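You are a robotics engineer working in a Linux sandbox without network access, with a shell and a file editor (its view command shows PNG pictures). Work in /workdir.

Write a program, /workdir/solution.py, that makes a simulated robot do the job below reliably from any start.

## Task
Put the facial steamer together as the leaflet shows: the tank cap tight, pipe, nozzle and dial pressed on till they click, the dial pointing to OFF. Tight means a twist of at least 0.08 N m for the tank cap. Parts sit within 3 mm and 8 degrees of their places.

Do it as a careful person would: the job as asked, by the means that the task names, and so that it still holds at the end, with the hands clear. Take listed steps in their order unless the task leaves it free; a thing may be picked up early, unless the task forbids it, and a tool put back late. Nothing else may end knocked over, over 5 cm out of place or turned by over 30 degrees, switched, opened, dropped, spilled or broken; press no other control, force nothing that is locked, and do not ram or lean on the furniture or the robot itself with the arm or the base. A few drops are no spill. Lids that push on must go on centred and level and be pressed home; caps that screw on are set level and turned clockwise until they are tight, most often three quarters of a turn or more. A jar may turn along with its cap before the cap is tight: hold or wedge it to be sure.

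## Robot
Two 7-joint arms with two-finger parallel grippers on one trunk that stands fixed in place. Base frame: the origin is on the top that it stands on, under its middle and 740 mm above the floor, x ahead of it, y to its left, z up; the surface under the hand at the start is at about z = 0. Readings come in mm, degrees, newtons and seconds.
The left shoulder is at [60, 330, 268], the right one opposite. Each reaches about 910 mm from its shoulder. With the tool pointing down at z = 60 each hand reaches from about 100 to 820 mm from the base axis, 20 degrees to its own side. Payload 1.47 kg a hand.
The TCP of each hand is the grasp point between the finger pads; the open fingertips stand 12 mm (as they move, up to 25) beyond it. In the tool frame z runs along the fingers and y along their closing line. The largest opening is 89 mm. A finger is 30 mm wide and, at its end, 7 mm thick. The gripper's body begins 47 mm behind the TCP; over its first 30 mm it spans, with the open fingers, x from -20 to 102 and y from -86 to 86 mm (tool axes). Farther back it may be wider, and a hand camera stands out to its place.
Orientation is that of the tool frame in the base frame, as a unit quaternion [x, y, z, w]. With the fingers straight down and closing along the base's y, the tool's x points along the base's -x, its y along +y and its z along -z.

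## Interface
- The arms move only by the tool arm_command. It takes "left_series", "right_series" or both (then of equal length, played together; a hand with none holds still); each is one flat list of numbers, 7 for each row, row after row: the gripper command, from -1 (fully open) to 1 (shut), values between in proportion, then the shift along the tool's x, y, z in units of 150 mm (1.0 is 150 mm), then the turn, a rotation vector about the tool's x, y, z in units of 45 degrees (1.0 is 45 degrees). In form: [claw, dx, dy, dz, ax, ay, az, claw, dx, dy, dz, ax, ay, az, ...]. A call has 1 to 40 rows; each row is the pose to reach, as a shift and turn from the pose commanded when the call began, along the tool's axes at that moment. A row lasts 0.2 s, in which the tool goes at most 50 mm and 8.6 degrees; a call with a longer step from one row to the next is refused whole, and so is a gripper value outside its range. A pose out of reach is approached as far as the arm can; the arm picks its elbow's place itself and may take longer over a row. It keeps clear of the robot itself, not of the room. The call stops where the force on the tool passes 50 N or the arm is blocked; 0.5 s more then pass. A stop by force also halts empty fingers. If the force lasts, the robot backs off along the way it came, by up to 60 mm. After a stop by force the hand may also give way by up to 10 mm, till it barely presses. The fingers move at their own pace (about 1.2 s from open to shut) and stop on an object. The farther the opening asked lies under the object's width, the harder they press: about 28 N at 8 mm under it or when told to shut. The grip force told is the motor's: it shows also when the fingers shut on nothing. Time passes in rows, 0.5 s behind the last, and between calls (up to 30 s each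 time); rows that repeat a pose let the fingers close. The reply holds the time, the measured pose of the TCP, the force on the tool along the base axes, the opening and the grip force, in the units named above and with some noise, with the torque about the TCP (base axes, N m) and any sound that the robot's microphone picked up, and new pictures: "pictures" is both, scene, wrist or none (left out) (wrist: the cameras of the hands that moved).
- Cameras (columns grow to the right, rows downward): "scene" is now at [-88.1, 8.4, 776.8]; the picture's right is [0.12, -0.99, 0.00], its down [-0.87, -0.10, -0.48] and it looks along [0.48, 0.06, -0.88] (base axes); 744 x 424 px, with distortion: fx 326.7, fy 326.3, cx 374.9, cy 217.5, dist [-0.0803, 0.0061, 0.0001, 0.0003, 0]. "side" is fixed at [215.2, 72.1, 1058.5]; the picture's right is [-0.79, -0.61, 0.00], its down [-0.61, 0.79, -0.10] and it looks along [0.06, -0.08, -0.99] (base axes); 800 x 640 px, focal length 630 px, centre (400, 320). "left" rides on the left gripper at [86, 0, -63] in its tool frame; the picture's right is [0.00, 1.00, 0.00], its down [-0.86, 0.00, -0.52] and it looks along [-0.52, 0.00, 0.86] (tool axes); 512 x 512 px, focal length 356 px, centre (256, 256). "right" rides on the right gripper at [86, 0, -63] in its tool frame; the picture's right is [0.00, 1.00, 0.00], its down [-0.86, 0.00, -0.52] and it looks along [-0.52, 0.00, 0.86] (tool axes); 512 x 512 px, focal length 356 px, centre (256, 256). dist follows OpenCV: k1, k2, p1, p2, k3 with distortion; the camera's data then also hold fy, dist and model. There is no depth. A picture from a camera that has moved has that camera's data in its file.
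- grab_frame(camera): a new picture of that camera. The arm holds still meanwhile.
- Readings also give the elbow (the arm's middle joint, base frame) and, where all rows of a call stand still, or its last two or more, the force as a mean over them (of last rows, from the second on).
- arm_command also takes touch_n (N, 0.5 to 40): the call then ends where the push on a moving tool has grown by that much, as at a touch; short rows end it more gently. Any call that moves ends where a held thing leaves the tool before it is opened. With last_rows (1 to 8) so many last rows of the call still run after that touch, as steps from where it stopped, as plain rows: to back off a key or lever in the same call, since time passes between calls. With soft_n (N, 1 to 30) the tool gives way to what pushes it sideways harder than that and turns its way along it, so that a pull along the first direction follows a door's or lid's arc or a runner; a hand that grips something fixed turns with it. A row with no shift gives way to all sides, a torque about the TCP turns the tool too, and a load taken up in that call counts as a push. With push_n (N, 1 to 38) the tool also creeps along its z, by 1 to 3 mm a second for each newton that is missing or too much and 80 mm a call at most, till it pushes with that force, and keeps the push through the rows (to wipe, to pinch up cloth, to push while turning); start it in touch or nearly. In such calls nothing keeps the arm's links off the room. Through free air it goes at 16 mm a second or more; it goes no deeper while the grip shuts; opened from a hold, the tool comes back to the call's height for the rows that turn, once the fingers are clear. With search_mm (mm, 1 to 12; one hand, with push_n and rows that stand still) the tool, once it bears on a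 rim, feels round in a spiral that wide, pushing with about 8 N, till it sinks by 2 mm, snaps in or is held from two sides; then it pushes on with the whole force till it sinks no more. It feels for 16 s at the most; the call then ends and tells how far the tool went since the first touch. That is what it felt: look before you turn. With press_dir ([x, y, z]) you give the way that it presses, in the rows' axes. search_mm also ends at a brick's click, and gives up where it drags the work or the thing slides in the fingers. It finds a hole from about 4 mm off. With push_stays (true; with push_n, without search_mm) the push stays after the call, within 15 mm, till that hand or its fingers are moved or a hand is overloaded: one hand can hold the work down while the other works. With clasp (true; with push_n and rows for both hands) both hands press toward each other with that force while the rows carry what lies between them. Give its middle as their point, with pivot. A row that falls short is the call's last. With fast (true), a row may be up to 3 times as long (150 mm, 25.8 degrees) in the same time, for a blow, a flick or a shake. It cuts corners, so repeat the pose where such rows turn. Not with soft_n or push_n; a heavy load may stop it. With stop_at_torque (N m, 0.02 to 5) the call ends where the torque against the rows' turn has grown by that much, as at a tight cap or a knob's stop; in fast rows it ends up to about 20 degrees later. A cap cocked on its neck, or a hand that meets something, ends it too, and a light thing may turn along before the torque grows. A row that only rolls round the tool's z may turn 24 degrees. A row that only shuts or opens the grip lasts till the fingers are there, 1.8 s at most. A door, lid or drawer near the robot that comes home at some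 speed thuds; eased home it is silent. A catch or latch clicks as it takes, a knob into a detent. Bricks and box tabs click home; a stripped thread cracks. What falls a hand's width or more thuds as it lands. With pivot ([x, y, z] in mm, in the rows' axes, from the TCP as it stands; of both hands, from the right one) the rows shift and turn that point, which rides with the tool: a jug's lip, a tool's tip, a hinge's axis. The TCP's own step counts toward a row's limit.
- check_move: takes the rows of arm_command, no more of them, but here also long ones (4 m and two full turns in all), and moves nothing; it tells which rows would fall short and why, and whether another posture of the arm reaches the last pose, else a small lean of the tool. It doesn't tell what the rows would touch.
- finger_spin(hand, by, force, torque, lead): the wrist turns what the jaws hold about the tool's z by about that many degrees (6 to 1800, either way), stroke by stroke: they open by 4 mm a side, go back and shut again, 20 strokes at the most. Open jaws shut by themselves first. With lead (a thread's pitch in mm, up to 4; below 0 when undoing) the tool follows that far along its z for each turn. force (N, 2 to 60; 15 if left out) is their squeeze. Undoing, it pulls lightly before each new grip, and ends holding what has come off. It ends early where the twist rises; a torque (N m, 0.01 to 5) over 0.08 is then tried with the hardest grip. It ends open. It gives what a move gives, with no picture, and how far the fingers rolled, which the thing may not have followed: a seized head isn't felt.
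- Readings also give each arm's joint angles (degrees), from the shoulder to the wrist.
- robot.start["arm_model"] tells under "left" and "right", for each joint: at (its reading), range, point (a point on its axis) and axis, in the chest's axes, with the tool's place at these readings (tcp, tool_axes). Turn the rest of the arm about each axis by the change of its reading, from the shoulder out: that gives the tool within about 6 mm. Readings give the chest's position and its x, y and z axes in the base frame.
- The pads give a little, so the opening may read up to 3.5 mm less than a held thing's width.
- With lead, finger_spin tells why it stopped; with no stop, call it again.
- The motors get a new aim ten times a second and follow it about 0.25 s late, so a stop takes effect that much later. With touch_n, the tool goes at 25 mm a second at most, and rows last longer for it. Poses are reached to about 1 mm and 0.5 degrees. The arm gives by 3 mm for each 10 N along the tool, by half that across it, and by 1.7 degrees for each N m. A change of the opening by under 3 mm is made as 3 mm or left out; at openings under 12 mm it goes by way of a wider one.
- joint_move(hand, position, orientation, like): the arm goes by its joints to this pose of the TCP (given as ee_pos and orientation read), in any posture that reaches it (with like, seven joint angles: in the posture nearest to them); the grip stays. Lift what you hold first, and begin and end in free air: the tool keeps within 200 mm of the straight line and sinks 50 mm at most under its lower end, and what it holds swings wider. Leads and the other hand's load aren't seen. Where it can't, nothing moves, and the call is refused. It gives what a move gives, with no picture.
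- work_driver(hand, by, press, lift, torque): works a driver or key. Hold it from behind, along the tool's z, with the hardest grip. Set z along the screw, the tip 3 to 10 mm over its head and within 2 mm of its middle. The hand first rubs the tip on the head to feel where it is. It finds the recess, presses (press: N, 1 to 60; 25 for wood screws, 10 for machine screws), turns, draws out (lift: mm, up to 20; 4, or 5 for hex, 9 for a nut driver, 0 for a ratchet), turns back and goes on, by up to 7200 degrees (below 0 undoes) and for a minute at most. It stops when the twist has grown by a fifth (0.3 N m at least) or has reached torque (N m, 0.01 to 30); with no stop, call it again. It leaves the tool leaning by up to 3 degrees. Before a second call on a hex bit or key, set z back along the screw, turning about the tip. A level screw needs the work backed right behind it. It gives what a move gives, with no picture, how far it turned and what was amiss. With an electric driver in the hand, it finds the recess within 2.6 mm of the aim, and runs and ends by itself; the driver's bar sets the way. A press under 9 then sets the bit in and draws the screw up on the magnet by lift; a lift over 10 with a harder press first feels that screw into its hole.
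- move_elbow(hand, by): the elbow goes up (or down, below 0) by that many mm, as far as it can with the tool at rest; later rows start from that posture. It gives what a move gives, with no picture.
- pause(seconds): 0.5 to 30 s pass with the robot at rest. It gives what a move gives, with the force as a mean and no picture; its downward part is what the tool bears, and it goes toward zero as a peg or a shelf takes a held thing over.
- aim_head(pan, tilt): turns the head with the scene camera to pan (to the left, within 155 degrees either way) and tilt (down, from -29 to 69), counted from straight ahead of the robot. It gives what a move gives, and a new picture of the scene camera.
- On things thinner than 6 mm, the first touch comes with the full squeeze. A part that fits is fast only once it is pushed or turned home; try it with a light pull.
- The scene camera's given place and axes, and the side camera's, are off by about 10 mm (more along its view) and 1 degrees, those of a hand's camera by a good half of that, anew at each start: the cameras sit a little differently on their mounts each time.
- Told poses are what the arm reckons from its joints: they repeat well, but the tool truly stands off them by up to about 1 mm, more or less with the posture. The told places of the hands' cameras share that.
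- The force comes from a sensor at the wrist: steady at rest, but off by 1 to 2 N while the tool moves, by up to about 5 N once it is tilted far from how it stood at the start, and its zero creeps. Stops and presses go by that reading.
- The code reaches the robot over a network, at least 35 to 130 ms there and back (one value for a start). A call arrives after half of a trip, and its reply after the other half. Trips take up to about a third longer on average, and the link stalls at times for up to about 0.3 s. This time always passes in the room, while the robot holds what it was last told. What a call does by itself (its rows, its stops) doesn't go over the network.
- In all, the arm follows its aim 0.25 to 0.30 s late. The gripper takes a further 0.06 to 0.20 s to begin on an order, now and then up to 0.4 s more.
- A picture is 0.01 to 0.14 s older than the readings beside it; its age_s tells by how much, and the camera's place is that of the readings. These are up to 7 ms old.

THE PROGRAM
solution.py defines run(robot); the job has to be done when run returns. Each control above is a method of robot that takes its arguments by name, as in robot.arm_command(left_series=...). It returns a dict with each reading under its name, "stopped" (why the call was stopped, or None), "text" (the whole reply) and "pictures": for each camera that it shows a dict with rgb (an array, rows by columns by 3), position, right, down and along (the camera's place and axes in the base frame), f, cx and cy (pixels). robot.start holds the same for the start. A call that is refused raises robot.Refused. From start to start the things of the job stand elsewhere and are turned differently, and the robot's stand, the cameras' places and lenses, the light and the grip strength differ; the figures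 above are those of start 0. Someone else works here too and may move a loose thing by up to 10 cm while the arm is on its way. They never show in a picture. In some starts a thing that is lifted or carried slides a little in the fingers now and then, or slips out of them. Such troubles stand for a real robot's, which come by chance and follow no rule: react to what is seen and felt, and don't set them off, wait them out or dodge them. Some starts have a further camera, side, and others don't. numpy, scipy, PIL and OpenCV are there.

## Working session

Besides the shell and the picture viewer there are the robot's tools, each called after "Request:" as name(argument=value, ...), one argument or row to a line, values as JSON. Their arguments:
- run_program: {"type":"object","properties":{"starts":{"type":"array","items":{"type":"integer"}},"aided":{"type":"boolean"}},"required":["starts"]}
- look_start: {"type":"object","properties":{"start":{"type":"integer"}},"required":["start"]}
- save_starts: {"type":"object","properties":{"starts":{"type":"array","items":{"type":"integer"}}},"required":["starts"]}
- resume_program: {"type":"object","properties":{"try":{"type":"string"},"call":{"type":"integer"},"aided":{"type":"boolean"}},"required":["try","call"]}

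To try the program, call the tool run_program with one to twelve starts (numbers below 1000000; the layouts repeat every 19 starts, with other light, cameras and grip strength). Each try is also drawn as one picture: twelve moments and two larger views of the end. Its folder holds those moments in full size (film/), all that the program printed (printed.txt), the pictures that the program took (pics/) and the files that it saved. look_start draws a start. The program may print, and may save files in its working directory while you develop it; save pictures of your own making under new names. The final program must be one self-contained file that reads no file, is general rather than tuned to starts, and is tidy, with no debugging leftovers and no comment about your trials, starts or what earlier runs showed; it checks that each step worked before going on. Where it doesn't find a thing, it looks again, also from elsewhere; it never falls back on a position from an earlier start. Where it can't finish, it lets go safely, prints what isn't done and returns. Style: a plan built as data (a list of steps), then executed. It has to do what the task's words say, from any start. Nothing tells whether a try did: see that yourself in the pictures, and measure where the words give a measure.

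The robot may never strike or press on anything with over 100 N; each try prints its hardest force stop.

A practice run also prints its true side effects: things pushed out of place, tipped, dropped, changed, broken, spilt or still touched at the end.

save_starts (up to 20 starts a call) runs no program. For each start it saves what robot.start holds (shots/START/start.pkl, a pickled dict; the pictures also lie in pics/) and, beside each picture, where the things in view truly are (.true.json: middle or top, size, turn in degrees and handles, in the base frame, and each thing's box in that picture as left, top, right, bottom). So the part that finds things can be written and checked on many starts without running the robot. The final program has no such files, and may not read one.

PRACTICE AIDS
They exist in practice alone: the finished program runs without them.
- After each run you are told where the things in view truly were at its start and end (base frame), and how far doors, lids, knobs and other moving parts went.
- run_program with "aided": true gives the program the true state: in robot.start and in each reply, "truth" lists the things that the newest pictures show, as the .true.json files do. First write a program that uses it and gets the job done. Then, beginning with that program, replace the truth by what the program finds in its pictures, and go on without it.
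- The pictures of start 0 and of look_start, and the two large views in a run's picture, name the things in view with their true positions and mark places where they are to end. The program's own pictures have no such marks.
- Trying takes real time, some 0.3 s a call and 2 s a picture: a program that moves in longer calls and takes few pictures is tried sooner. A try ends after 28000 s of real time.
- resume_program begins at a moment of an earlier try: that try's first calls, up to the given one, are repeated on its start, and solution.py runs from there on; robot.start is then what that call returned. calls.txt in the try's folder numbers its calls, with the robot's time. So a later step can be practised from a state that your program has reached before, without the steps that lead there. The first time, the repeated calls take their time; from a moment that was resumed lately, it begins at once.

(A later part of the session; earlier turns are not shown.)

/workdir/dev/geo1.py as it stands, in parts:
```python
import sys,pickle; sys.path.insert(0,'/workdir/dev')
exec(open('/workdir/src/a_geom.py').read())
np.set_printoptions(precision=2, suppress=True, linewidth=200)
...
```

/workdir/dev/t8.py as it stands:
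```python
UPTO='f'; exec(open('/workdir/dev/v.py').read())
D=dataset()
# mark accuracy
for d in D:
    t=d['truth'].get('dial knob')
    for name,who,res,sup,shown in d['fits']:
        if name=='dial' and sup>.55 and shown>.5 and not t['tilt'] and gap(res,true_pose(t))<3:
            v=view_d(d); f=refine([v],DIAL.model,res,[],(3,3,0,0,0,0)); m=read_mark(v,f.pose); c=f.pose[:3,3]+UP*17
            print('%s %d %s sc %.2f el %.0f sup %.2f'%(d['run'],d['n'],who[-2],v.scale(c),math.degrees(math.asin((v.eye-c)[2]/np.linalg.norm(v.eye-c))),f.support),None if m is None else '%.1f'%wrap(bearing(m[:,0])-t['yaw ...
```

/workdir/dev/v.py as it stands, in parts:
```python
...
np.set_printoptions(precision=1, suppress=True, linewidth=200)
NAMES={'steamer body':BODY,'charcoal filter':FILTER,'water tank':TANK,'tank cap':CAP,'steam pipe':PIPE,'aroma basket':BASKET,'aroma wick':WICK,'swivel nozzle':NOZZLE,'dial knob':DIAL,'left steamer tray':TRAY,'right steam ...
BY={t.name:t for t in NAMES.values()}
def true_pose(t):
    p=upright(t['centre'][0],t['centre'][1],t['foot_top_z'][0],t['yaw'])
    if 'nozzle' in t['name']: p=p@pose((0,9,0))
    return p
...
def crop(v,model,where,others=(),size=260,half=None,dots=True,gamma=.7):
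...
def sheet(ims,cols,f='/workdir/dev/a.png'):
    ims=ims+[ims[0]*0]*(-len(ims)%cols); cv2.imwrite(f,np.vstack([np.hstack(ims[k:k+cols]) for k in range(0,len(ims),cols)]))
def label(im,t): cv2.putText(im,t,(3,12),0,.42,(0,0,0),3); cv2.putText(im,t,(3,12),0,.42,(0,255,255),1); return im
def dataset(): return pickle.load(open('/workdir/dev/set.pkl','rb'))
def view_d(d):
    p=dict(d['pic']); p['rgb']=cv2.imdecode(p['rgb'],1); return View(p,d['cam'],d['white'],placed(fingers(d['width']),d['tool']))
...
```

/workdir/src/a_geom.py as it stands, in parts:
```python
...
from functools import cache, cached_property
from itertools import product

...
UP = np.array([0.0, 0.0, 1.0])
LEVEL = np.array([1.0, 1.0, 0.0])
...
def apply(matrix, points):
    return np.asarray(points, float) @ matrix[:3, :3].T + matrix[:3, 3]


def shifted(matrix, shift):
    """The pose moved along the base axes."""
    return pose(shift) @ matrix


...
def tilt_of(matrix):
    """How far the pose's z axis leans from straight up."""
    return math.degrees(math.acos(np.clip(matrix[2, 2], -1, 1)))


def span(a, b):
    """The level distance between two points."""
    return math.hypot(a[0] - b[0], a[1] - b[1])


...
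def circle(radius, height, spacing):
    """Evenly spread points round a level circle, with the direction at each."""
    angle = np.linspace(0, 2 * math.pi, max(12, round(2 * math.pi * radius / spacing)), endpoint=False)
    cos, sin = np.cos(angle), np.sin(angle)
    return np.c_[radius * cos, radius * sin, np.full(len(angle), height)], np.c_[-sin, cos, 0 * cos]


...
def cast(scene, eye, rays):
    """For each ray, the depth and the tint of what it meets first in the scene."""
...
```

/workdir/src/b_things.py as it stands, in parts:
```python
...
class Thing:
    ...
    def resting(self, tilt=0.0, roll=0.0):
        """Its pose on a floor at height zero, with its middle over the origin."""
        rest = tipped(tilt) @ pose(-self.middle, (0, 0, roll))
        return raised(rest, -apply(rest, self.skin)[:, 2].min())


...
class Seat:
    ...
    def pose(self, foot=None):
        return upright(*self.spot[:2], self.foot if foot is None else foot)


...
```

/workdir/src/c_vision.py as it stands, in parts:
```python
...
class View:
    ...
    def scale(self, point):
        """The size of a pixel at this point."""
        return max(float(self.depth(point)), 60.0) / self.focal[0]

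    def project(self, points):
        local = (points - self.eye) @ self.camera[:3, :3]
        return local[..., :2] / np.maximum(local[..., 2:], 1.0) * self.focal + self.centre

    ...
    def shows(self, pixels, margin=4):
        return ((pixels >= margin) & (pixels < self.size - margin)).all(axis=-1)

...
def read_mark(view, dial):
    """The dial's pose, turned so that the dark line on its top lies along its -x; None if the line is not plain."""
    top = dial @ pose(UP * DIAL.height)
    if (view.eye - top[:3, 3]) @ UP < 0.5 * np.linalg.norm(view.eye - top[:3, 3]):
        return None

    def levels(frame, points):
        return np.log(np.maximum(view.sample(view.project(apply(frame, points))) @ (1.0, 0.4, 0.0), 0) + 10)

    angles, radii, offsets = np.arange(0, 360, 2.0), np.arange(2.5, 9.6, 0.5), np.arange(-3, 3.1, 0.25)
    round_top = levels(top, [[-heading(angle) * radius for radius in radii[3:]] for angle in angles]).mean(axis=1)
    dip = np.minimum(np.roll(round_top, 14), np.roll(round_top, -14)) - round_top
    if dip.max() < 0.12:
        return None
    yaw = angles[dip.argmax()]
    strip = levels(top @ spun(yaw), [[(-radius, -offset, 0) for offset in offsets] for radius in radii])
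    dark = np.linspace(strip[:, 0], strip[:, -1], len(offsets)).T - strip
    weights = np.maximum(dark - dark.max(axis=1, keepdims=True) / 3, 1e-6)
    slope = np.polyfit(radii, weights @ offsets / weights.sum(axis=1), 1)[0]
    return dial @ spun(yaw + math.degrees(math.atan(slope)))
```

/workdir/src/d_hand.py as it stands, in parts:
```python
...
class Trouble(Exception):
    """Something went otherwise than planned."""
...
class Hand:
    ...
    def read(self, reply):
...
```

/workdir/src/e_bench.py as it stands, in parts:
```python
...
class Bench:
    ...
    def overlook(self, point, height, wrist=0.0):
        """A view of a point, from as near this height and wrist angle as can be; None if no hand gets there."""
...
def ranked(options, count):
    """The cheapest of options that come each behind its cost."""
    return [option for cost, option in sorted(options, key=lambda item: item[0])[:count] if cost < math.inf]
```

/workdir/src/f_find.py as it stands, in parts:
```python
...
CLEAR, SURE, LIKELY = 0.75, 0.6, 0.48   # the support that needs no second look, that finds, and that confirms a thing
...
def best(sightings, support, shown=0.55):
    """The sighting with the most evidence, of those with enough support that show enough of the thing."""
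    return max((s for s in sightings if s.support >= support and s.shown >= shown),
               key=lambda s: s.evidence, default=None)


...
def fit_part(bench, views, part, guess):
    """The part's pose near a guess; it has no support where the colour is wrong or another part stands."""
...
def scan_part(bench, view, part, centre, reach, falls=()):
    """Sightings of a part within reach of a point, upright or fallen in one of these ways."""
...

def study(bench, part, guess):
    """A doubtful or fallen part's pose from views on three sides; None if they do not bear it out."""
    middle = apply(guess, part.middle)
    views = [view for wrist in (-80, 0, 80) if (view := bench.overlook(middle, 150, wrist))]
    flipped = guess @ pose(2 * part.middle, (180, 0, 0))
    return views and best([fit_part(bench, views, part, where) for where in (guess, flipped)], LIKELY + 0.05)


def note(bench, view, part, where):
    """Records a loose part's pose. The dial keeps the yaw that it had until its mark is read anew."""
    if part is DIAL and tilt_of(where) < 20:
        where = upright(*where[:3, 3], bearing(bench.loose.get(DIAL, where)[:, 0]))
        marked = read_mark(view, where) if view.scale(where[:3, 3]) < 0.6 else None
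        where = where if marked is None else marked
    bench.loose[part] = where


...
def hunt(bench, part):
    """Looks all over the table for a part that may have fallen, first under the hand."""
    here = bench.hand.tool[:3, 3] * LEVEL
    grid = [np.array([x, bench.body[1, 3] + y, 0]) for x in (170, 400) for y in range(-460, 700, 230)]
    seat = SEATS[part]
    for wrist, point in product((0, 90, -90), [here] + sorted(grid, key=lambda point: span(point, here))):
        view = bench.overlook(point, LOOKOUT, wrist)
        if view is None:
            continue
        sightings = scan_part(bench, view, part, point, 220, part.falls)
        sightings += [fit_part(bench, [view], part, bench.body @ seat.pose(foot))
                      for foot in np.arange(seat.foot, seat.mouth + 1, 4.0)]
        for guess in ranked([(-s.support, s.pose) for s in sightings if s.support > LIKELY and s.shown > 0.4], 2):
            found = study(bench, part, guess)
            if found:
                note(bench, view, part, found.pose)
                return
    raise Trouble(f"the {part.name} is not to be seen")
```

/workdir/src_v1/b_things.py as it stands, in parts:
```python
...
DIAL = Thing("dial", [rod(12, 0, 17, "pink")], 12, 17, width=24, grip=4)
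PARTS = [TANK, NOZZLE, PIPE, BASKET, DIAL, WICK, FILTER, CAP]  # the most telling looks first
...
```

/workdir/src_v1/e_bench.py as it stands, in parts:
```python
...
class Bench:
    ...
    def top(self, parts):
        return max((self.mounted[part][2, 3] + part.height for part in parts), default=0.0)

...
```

```bash
cd /workdir && sed -i 's/who\[-2\]/who[-2:][0]/' dev/t8.py && python dev/t8.py | sort -k5,5n | awk '{printf "%s %s %s el%s err %s | ", substr($1,9),substr($3,1,5),$5,$7,$10; if(NR%6==0) print ""}'
cat > dev/t9.py <<'EOF'
UPTO='f'; exec(open('/workdir/dev/v.py').read())
D=dataset()
class FB(Bench):
    def __init__(s,truth,skip):
        s.body=true_pose(truth['steamer body']); s.mounted={}
        s.trays=[true_pose(t) for k,t in truth.items() if 'tray' in k]
        s.loose={NAMES[k]:true_pose(t) for k,t in truth.items() if NAMES.get(k) in PARTS and NAMES[k] is not skip and t['tilt']<3}
ims=[]; seen={}
for d in D:
    if not d['run'].startswith('023') or d['fits']: continue
    ax=d['cam'][:3,2]; aim=d['cam'][:3,3]-ax*d['cam'][2,3]/ax[2]
    for k,t in d['truth'].items():
        part=NAMES.get(k)
        if part in PARTS and t['tilt']>20 and k in d['inview'] and span(aim,t['centre'])<40 and d['tool'][2,3]>280:
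            seen.setdefault((d['run'],k),d)
for (run,k),d in list(seen.items())[int(sys.argv[1])::2]:
    t=d['truth'][k]; part=NAMES[k]; b=FB(d['truth'],part); v=view_d(d); t0=time.time()
    S=scan_part(b,v,part,np.array(t['centre'])+(40,30,0),220,part.falls); S.sort(key=lambda s:-s.support)
    dt=time.time()-t0
    views=[view_d(e) for e in D if e['run']==run and d['n']<=e['n']<d['n']+22 and not e['fits']][:3]
    g=S[0].pose; fl=g@pose(2*part.middle,(180,0,0)); J=[fit_part(b,views,part,w) for w in (g,fl)]
    f=max(J,key=lambda s:s.evidence)
    print(run,part.name,'tilt',t['tilt'],'%.1fs'%dt,[('%.2f'%s.support,int(tilt_of(s.pose)),int(np.linalg.norm(apply(s.pose,part.middle)-t['centre']))) for s in S[:4]],len(views),'joint',['%.2f %.0f'%(s.support,s.evidence) for s in J],'tilt %.0f'%tilt_of(f.pose),apply(f.pose,part.middle)-t['centre'],flush=True)
    ims+=[label(crop(v,part.model,S[0].pose,size=170),run[9:]),crop(views[-1],part.model,f.pose,size=170)]
sheet(ims,8,'dev/%s.png'%'ab'[int(sys.argv[1])])
EOF
echo; (python dev/t9.py 0 > dev/s1.txt 2>&1 &  python dev/t9.py 1 > dev/s2.txt 2>&1; wait); cat dev/s1.txt dev/s2.txt
```

```text
t2 bring 0.28 el62 err 0.4 | t2 bring 0.28 el62 err -0.5 | t2 bring 0.28 el62 err -0.1 | t2 bring 0.28 el62 err 0.3 | t2 bring 0.28 el62 err 0.2 | t5 bring 0.31 el64 err -0.5 | 
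t5 bring 0.31 el64 err -0.3 | t5 bring 0.31 el64 err 0.2 | t2 track 0.32 el61 err -0.3 | t0 bring 0.34 el67 err 0.2 | t2 track 0.34 el41 err -0.6 | t15 track 0.34 el64 err 0.1 | 
t7 track 0.34 el64 err -0.3 | t5 track 0.35 el63 err 0.0 | t10 track 0.37 el47 err 0.2 | t2 track 0.37 el69 err -0.7 | t4 track 0.37 el39 err -0.4 | t15 track 0.37 el42 err -0.1 | 
t15 track 0.37 el52 err -0.7 | t18 track 0.37 el50 err -0.2 | t7 track 0.37 el41 err -0.2 | t7 track 0.37 el50 err -0.7 | t8 track 0.37 el60 err -0.0 | t0 track 0.38 el62 err -0.4 | 
t13 track 0.39 el47 err 0.2 | t14 track 0.39 el64 err 0.0 | t16 relea 0.39 el70 err -0.2 | t16 track 0.39 el64 err 0.1 | t5 relea 0.39 el69 err 0.8 | t0 track 0.40 el45 err -0.0 | 
t13 track 0.40 el35 err -0.9 | t16 track 0.40 el71 err -0.6 | t5 track 0.40 el69 err 0.2 | t18 track 0.40 el51 err -1.0 | t8 track 0.40 el42 err 0.2 | t8 track 0.40 el49 err 0.1 | 
t14 track 0.41 el47 err -0.0 | t4 track 0.41 el42 err 0.9 | t5 track 0.41 el40 err 0.9 | t12 track 0.41 el52 err -0.1 | t0 relea 0.42 el71 err 0.5 | t0 track 0.43 el72 err -0.3 | 
t16 track 0.43 el45 err 0.2 | t4 track 0.43 el49 err 0.3 | t2 track 0.50 el72 err 0.0 | t2 track 0.52 el50 err 0.0 | t11 track 0.52 el57 err 0.3 | t15 track 0.52 el74 err -0.1 | 
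t7 track 0.53 el73 err -0.3 | t5 track 0.54 el73 err 0.0 | t2 track 0.55 el52 err -0.1 | t4 track 0.55 el72 err 0.2 | t11 track 0.55 el60 err -0.0 | t11 track 0.55 el60 err 0.7 | 
t0 track 0.56 el72 err -0.3 | t8 track 0.56 el71 err -0.3 | t14 track 0.57 el73 err -0.1 | t16 track 0.57 el73 err 0.1 | t0 track 0.58 el52 err -0.1 | t15 track 0.58 el67 err -0.3 | 
t15 track 0.58 el49 err 0.2 | t18 track 0.58 el65 err 0.1 | t14 track 0.59 el54 err -0.0 | t15 track 0.59 el60 err -0.4 | t7 track 0.59 el59 err -0.4 | t7 track 0.59 el66 err -0.2 | 
t7 track 0.59 el49 err -0.7 | t5 track 0.60 el49 err -0.0 | t0 track 0.61 el54 err -0.3 | t4 track 0.61 el62 err 0.2 | t12 track 0.61 el57 err -0.0 | t15 track 0.61 el50 err 0.4 | 
t15 track 0.61 el50 err -0.1 | t18 track 0.61 el66 err -0.3 | t14 track 0.62 el55 err 0.6 | t7 track 0.62 el50 err -0.1 | t8 track 0.62 el59 err -0.3 | t8 track 0.62 el64 err 0.5 | 
t8 track 0.62 el47 err -0.2 | t16 track 0.63 el50 err 0.5 | t12 track 0.63 el67 err -0.0 | t4 track 0.64 el45 err None | t5 track 0.64 el51 err 0.2 | t11 track 0.65 el56 err -0.2 | 
t8 track 0.65 el49 err -0.6 | t1 track 0.66 el54 err 0.1 | t16 track 0.66 el51 err 0.6 | t10 track 0.67 el56 err 0.3 | t2 track 0.67 el65 err 0.4 | t13 track 0.68 el56 err 0.9 | 
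t18 track 0.68 el55 err -0.0 | t10 track 0.70 el67 err 0.1 | t13 track 0.71 el67 err 0.3 | t10 track 0.72 el44 err None | t13 track 0.72 el67 err 0.1 | t0 track 0.73 el66 err -1.7 | 
t4 track 0.73 el63 err -0.1 | t4 track 0.73 el70 err 0.6 | t1 track 0.74 el41 err -1.1 | t14 track 0.74 el67 err 0.5 | t5 track 0.74 el63 err -0.5 | t11 track 0.74 el45 err None | 
t10 track 0.75 el45 err -50.5 | t13 track 0.76 el43 err 1.0 | t16 track 0.76 el65 err -0.1 | t2 scan_ 0.76 el63 err 0.1 | t6 scan_ 0.76 el63 err -0.6 | t18 track 0.76 el42 err 1.1 | 
t1 track 0.77 el42 err -0.3 | t12 track 0.77 el42 err -0.2 | t13 track 0.79 el45 err 0.9 | t18 track 0.79 el43 err -0.4 | t12 track 0.80 el44 err 0.7 | t15 scan_ 0.80 el61 err 0.2 | 
t7 scan_ 0.80 el61 err -0.1 | t0 scan_ 0.82 el63 err 0.1 | t5 scan_ 0.82 el61 err 0.1 | t14 scan_ 0.83 el64 err -0.0 | t4 scan_ 0.83 el60 err 0.1 | t8 scan_ 0.83 el59 err 0.0 | 
t16 scan_ 0.85 el61 err -0.2 | t2 track 0.89 el81 err -1.1 | t16 track 0.92 el81 err 0.1 | t5 track 0.92 el81 err 0.0 | t0 track 0.95 el82 err -0.6 | t1 scan_ 0.96 el47 err 0.2 | 
t10 scan_ 0.96 el49 err -0.0 | t13 scan_ 0.98 el49 err 1.2 | t9 scan_ 0.99 el49 err 0.1 | 
023_start11 filter tilt 90 5.9s [('0.65', 0, 7), ('0.63', 89, 1), ('0.63', 89, 1), ('0.00', 0, 171)] 3 joint ['0.31 -18', '0.30 -22'] tilt 0 [-1.2  1.3  6.3]
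023_start12 tank tilt 82 4.2s [('0.73', 93, 5), ('0.35', 89, 16), ('0.34', 90, 8), ('0.18', 0, 115)] 3 joint ['0.40 -33', '0.17 -107'] tilt 90 [ 0.6 -2.4 -1.2]
023_start12 pipe tilt 86 11.4s [('0.87', 86, 1), ('0.37', 88, 228), ('0.35', 0, 196), ('0.27', 0, 184)] 3 joint ['0.89 231', '0.59 74'] tilt 86 [-0.1  0.  -0.6]
023_start12 wick tilt 90 3.3s [('0.96', 92, 2), ('0.96', 87, 2), ('0.51', 94, 7), ('0.40', 0, 17)] 3 joint ['0.92 75', '0.91 73'] tilt 91 [-0.3  0.2 -0. ]
023_start15 cap tilt 180 4.2s [('1.00', 0, 145), ('1.00', 180, 145), ('0.88', 180, 1), ('0.80', 0, 2)] 3 joint ['0.15 -21', '0.10 -28'] tilt 0 [-35.6 141.5  -0.9]
023_start15 wick tilt 90 3.4s [('0.94', 84, 0), ('0.93', 95, 1), ('0.50', 91, 231), ('0.38', 0, 228)] 3 joint ['0.94 79', '0.95 74'] tilt 89 [-0.8 -1.  -0.8]
023_start18 pipe tilt 100 9.7s [('1.00', 0, 156), ('0.97', 98, 4), ('0.63', 82, 2), ('0.40', 87, 178)] 3 joint ['0.21 -64', '0.18 -86'] tilt 0 [-128.1   82.5   29.9]
023_start18 wick tilt 90 3.0s [('0.96', 88, 2), ('0.95', 91, 2), ('0.64', 92, 7), ('0.45', 0, 15)] 3 joint ['0.87 65', '0.89 68'] tilt 91 [-0.1 -0.5  0.5]
023_start7 cap tilt 180 4.6s [('0.73', 0, 2), ('0.73', 180, 3), ('0.72', 180, 3), ('0.69', 0, 2)] 3 joint ['0.69 51', '0.68 50'] tilt 0 [ 1.4  1.1 -3.2]
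023_start7 basket tilt 75 3.8s [('0.70', 63, 2), ('0.53', 82, 8), ('0.53', 58, 7), ('0.43', 0, 3)] 3 joint ['0.60 52', '0.47 13'] tilt 63 [-1.   0.4  3.5]
023_start8 pipe tilt 86 11.2s [('1.00', 0, 138), ('1.00', 0, 173), ('0.95', 85, 1), ('0.61', 94, 3)] 3 joint ['0.12 -122', '0.10 -180'] tilt 0 [  85.  -105.    32.3]
023_start8 nozzle tilt 90 5.3s [('0.86', 86, 13), ('0.51', 85, 13), ('0.41', 96, 17), ('0.40', 101, 15)] 3 joint ['0.77 111', '0.27 -36'] tilt 90 [ 2.6 -9.9  0.6]
023_start11 pipe tilt 94 11.9s [('0.96', 96, 5), ('0.89', 0, 136), ('0.76', 83, 3), ('0.67', 80, 20)] 2 joint ['0.87 142', '0.67 106'] tilt 94 [ 0.4 -0.5 -0.2]
023_start12 dial tilt 180 4.5s [('0.91', 180, 0), ('0.91', 0, 1), ('0.91', 0, 1), ('0.85', 82, 1)] 3 joint ['0.92 83', '0.88 65'] tilt 180 [ 0.4 -0.3 -0.7]
023_start12 basket tilt 75 4.1s [('0.96', 75, 2), ('0.51', 77, 7), ('0.49', 0, 7), ('0.49', 0, 7)] 3 joint ['0.88 89', '0.37 -7'] tilt 75 [ 0.4  0.3 -0.2]
023_start15 filter tilt 90 5.6s [('0.82', 89, 1), ('0.62', 87, 1), ('0.55', 0, 88), ('0.51', 0, 88)] 3 joint ['0.82 41', '0.80 40'] tilt 88 [-0.6  0.7  0.5]
023_start15 basket tilt 180 4.0s [('0.85', 180, 0), ('0.85', 180, 0), ('0.85', 180, 0), ('0.69', 62, 1)] 3 joint ['0.90 115', '0.22 -35'] tilt 180 [-0.4  0.2  0.9]
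023_start18 filter tilt 90 5.1s [('0.98', 92, 1), ('0.98', 87, 0), ('0.76', 0, 8), ('0.76', 0, 8)] 3 joint ['0.97 75', '0.97 73'] tilt 92 [0.7 0.5 0.2]
Traceback (most recent call last):
  File "/workdir/dev/t9.py", line 21, in <module>
    g=S[0].pose; fl=g@pose(2*part.middle,(180,0,0)); J=[fit_part(b,views,part,w) for w in (g,fl)]
      ~^^^
IndexError: list index out of range
```

```bash
cd /workdir && python - <<'EOF'
s=open('src/f_find.py').read()
a=s.index('def study('); b=s.index('def note(')
s=s[:a]+'''def study(bench, part, guesses):
    """Which of some guesses at one place, or of their reverses, views from three sides bear out; None if none."""
    middle = apply(guesses[0], part.middle)
    views = [view for wrist in (-80, 0, 80) if (view := bench.overlook(middle, 150, wrist))]
    guesses = guesses + [guess @ pose(2 * part.middle, (180, 0, 0)) for guess in guesses]
    found = views and best([fit_part(bench, views, part, guess) for guess in guesses], LIKELY)
    if found:
        note(bench, views[-1], part, fit_part(bench, views, part, found.pose).pose)
    return bool(found)


'''+s[b:]
s=s.replace('''        marked = read_mark(view, where) if view.scale(where[:3, 3]) < 0.6 else None
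''','''        marked = read_mark(view, where)
''')
a=s.index('        for guess in ranked([(-s.support, s.pose) for s in sightings if s.support > LIKELY and s.shown'); b=s.index('    raise Trouble(f"the {part.name} is not to be seen")')
s=s[:a]+'''        guesses = ranked([(-s.support, s.pose) for s in sightings if s.support > LIKELY and s.shown > 0.4], 6)
        while guesses:
            first = apply(guesses[0], part.middle)
            near = [span(apply(guess, part.middle), first) < 30 for guess in guesses]
            if study(bench, part, list(compress(guesses, near))):
                return
            guesses = list(compress(guesses, np.logical_not(near)))
'''+s[b:]
s=s.replace('''"""Which of some guesses at one place, or of their reverses, views from three sides bear out; None if none."""''','''"""Tries guesses at one place, and their reverses, against views from three sides; tells whether one holds."""''')
open('src/f_find.py','w').write(s)
s=open('src/a_geom.py').read().replace('import product','import compress, product'); open('src/a_geom.py','w').write(s)
s=open('src/c_vision.py').read()
s=s.replace('''    if (view.eye - top[:3, 3]) @ UP < 0.5 * np.linalg.norm(view.eye - top[:3, 3]):
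        return None
''','''    rim = apply(top, circle(DIAL.radius - 2, 0, 4)[0])
    rays = rim - view.eye
    steep = -rays[:, 2] > 0.5 * np.linalg.norm(rays, axis=1)
    if not (steep & view.shows(view.project(rim)) & (cast(view.own, view.eye, rays)[0] > 0.99)).all():
        return None
''')
open('src/c_vision.py','w').write(s)
s=open('dev/t9.py').read()
a=s.index("    S=scan_part"); b=s.index("sheet(")
s=s[:a]+'''    S=[s for s in scan_part(b,v,part,np.array(t['centre'])+(40,30,0),220,part.falls) if s.shown>.4 and s.support>.3]; S.sort(key=lambda s:-s.support)
    dt=time.time()-t0
    views=[view_d(e) for e in D if e['run']==run and d['n']<=e['n']<d['n']+22 and not e['fits']][:3]
    if not S: print(run,part.name,'NONE',t); w=shifted(part.resting(90),np.array(t['centre'])*LEVEL); ims+=[label(crop(v,part.model,w,size=170,dots=False,half=60),run[9:]),crop(views[-1],part.model,w,size=170,dots=False,half=60)]; continue
    G=[s.pose for s in S[:6] if span(apply(s.pose,part.middle),apply(S[0].pose,part.middle))<30]; G+=[g@pose(2*part.middle,(180,0,0)) for g in G]; J=[fit_part(b,views,part,w) for w in G]
    f=max(J,key=lambda s:s.evidence); f=fit_part(b,views,part,f.pose)
    print(run,part.name,'tilt',t['tilt'],'%.1fs'%dt,[('%.2f'%s.support,int(tilt_of(s.pose)),int(np.linalg.norm(apply(s.pose,part.middle)-t['centre']))) for s in S[:3]],len(views),'joint %.2f'%f.support,'tilt %.0f'%tilt_of(f.pose),apply(f.pose,part.middle)-t['centre'],flush=True)
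    ims+=[label(crop(v,part.model,S[0].pose,size=170),run[9:]),crop(views[-1],part.model,f.pose,size=170)]
'''+s[b:]
open('dev/t9.py','w').write(s)
EOF
(python dev/t9.py 0 > dev/s1.txt 2>&1 &  python dev/t9.py 1 > dev/s2.txt 2>&1; wait); cat dev/s1.txt dev/s2.txt | cut -c1-220; python -c "
import cv2,numpy as np
a=cv2.imread('dev/a.png');b=cv2.imread('dev/b.png');cv2.imwrite('dev/c.png',np.vstack([a,b]))"
```

```text
023_start11 filter tilt 90 4.6s [('0.65', 0, 7), ('0.63', 89, 1), ('0.63', 89, 1)] 3 joint 0.83 tilt 89 [-1.  -0.5 -0.4]
023_start12 tank tilt 82 3.5s [('0.73', 93, 5), ('0.35', 89, 16), ('0.34', 90, 8)] 3 joint 0.69 tilt 81 [-0.1 -1.  -0.8]
023_start12 pipe tilt 86 8.2s [('0.87', 86, 1)] 3 joint 0.89 tilt 86 [-0.1  0.  -0.6]
023_start12 wick tilt 90 2.7s [('0.96', 92, 2), ('0.96', 87, 2), ('0.51', 94, 7)] 3 joint 0.90 tilt 89 [-0.3  0.2 -0. ]
023_start15 cap tilt 180 3.7s [('0.88', 180, 1), ('0.80', 0, 2), ('0.64', 94, 6)] 3 joint 0.88 tilt 180 [-0.6  0.   0.1]
023_start15 wick tilt 90 2.9s [('0.94', 84, 0), ('0.93', 95, 1), ('0.50', 91, 231)] 3 joint 0.95 tilt 92 [-0.9 -1.  -0.8]
023_start18 pipe tilt 100 7.6s [('0.97', 98, 4), ('0.63', 82, 2)] 3 joint 0.89 tilt 99 [ 0.2 -0.6 -0. ]
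023_start18 wick tilt 90 2.5s [('0.96', 88, 2), ('0.95', 91, 2), ('0.64', 92, 7)] 3 joint 0.90 tilt 91 [-0.1 -0.5  0.5]
023_start7 cap tilt 180 3.9s [('0.73', 0, 2), ('0.73', 180, 3), ('0.72', 180, 3)] 3 joint 0.80 tilt 180 [-0.9  0.5 -0.7]
023_start7 basket tilt 75 3.7s [('0.70', 63, 2), ('0.53', 82, 8), ('0.53', 58, 7)] 3 joint 0.57 tilt 63 [-0.9  0.3  3.6]
023_start8 pipe tilt 86 10.2s [('0.95', 85, 1), ('0.61', 94, 3), ('0.46', 88, 8)] 3 joint 0.88 tilt 86 [-0.7 -0.3 -0.5]
023_start8 nozzle tilt 90 4.7s [('0.86', 86, 13), ('0.51', 85, 13), ('0.41', 96, 17)] 3 joint 0.77 tilt 91 [ 2.6 -9.9  0.6]
023_start11 pipe tilt 94 8.9s [('0.96', 96, 5), ('0.76', 83, 3), ('0.67', 80, 20)] 2 joint 0.87 tilt 94 [ 0.4 -0.5 -0.1]
023_start12 dial tilt 180 3.3s [('0.91', 180, 0), ('0.91', 0, 1), ('0.91', 0, 1)] 3 joint 0.92 tilt 180 [ 0.4 -0.3 -0.7]
023_start12 basket tilt 75 3.2s [('0.96', 75, 2), ('0.51', 77, 7), ('0.49', 0, 7)] 3 joint 0.86 tilt 74 [ 0.4  0.4 -0.1]
023_start15 filter tilt 90 4.5s [('0.82', 89, 1), ('0.62', 87, 1), ('0.55', 0, 88)] 3 joint 0.83 tilt 89 [-0.6  0.6  0.5]
023_start15 basket tilt 180 3.4s [('0.85', 180, 0), ('0.85', 180, 0), ('0.85', 180, 0)] 3 joint 0.90 tilt 180 [-0.4  0.3  0.9]
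023_start18 filter tilt 90 4.2s [('0.98', 92, 1), ('0.98', 87, 0), ('0.76', 0, 8)] 3 joint 0.97 tilt 92 [0.7 0.5 0.2]
023_start18 basket NONE {'name': 'aroma basket', 'centre': [232.0, -501.0, 17.0], 'size': [29.0, 29.0, 28.0], 'yaw': -12.0, 'tilt': 75, 'foot_top_z': [-6.0, 40.0]}
023_start18 nozzle tilt 90 6.7s [('0.86', 89, 11), ('0.57', 90, 13), ('0.50', 90, 13)] 3 joint 0.84 tilt 88 [-7.4 -5.8  0.8]
023_start7 dial tilt 90 3.8s [('0.74', 79, 2), ('0.73', 95, 1), ('0.65', 85, 1)] 3 joint 0.87 tilt 90 [-0.8  0.1 -0.2]
023_start8 filter tilt 90 4.4s [('0.92', 99, 3), ('0.90', 80, 1), ('0.57', 89, 88)] 3 joint 0.93 tilt 91 [ 0.2 -0.2 -0.3]
023_start8 basket tilt 76 3.5s [('0.91', 77, 1), ('0.55', 0, 12), ('0.50', 180, 3)] 2 joint 0.92 tilt 76 [-0.6  0.2 -0.9]
```

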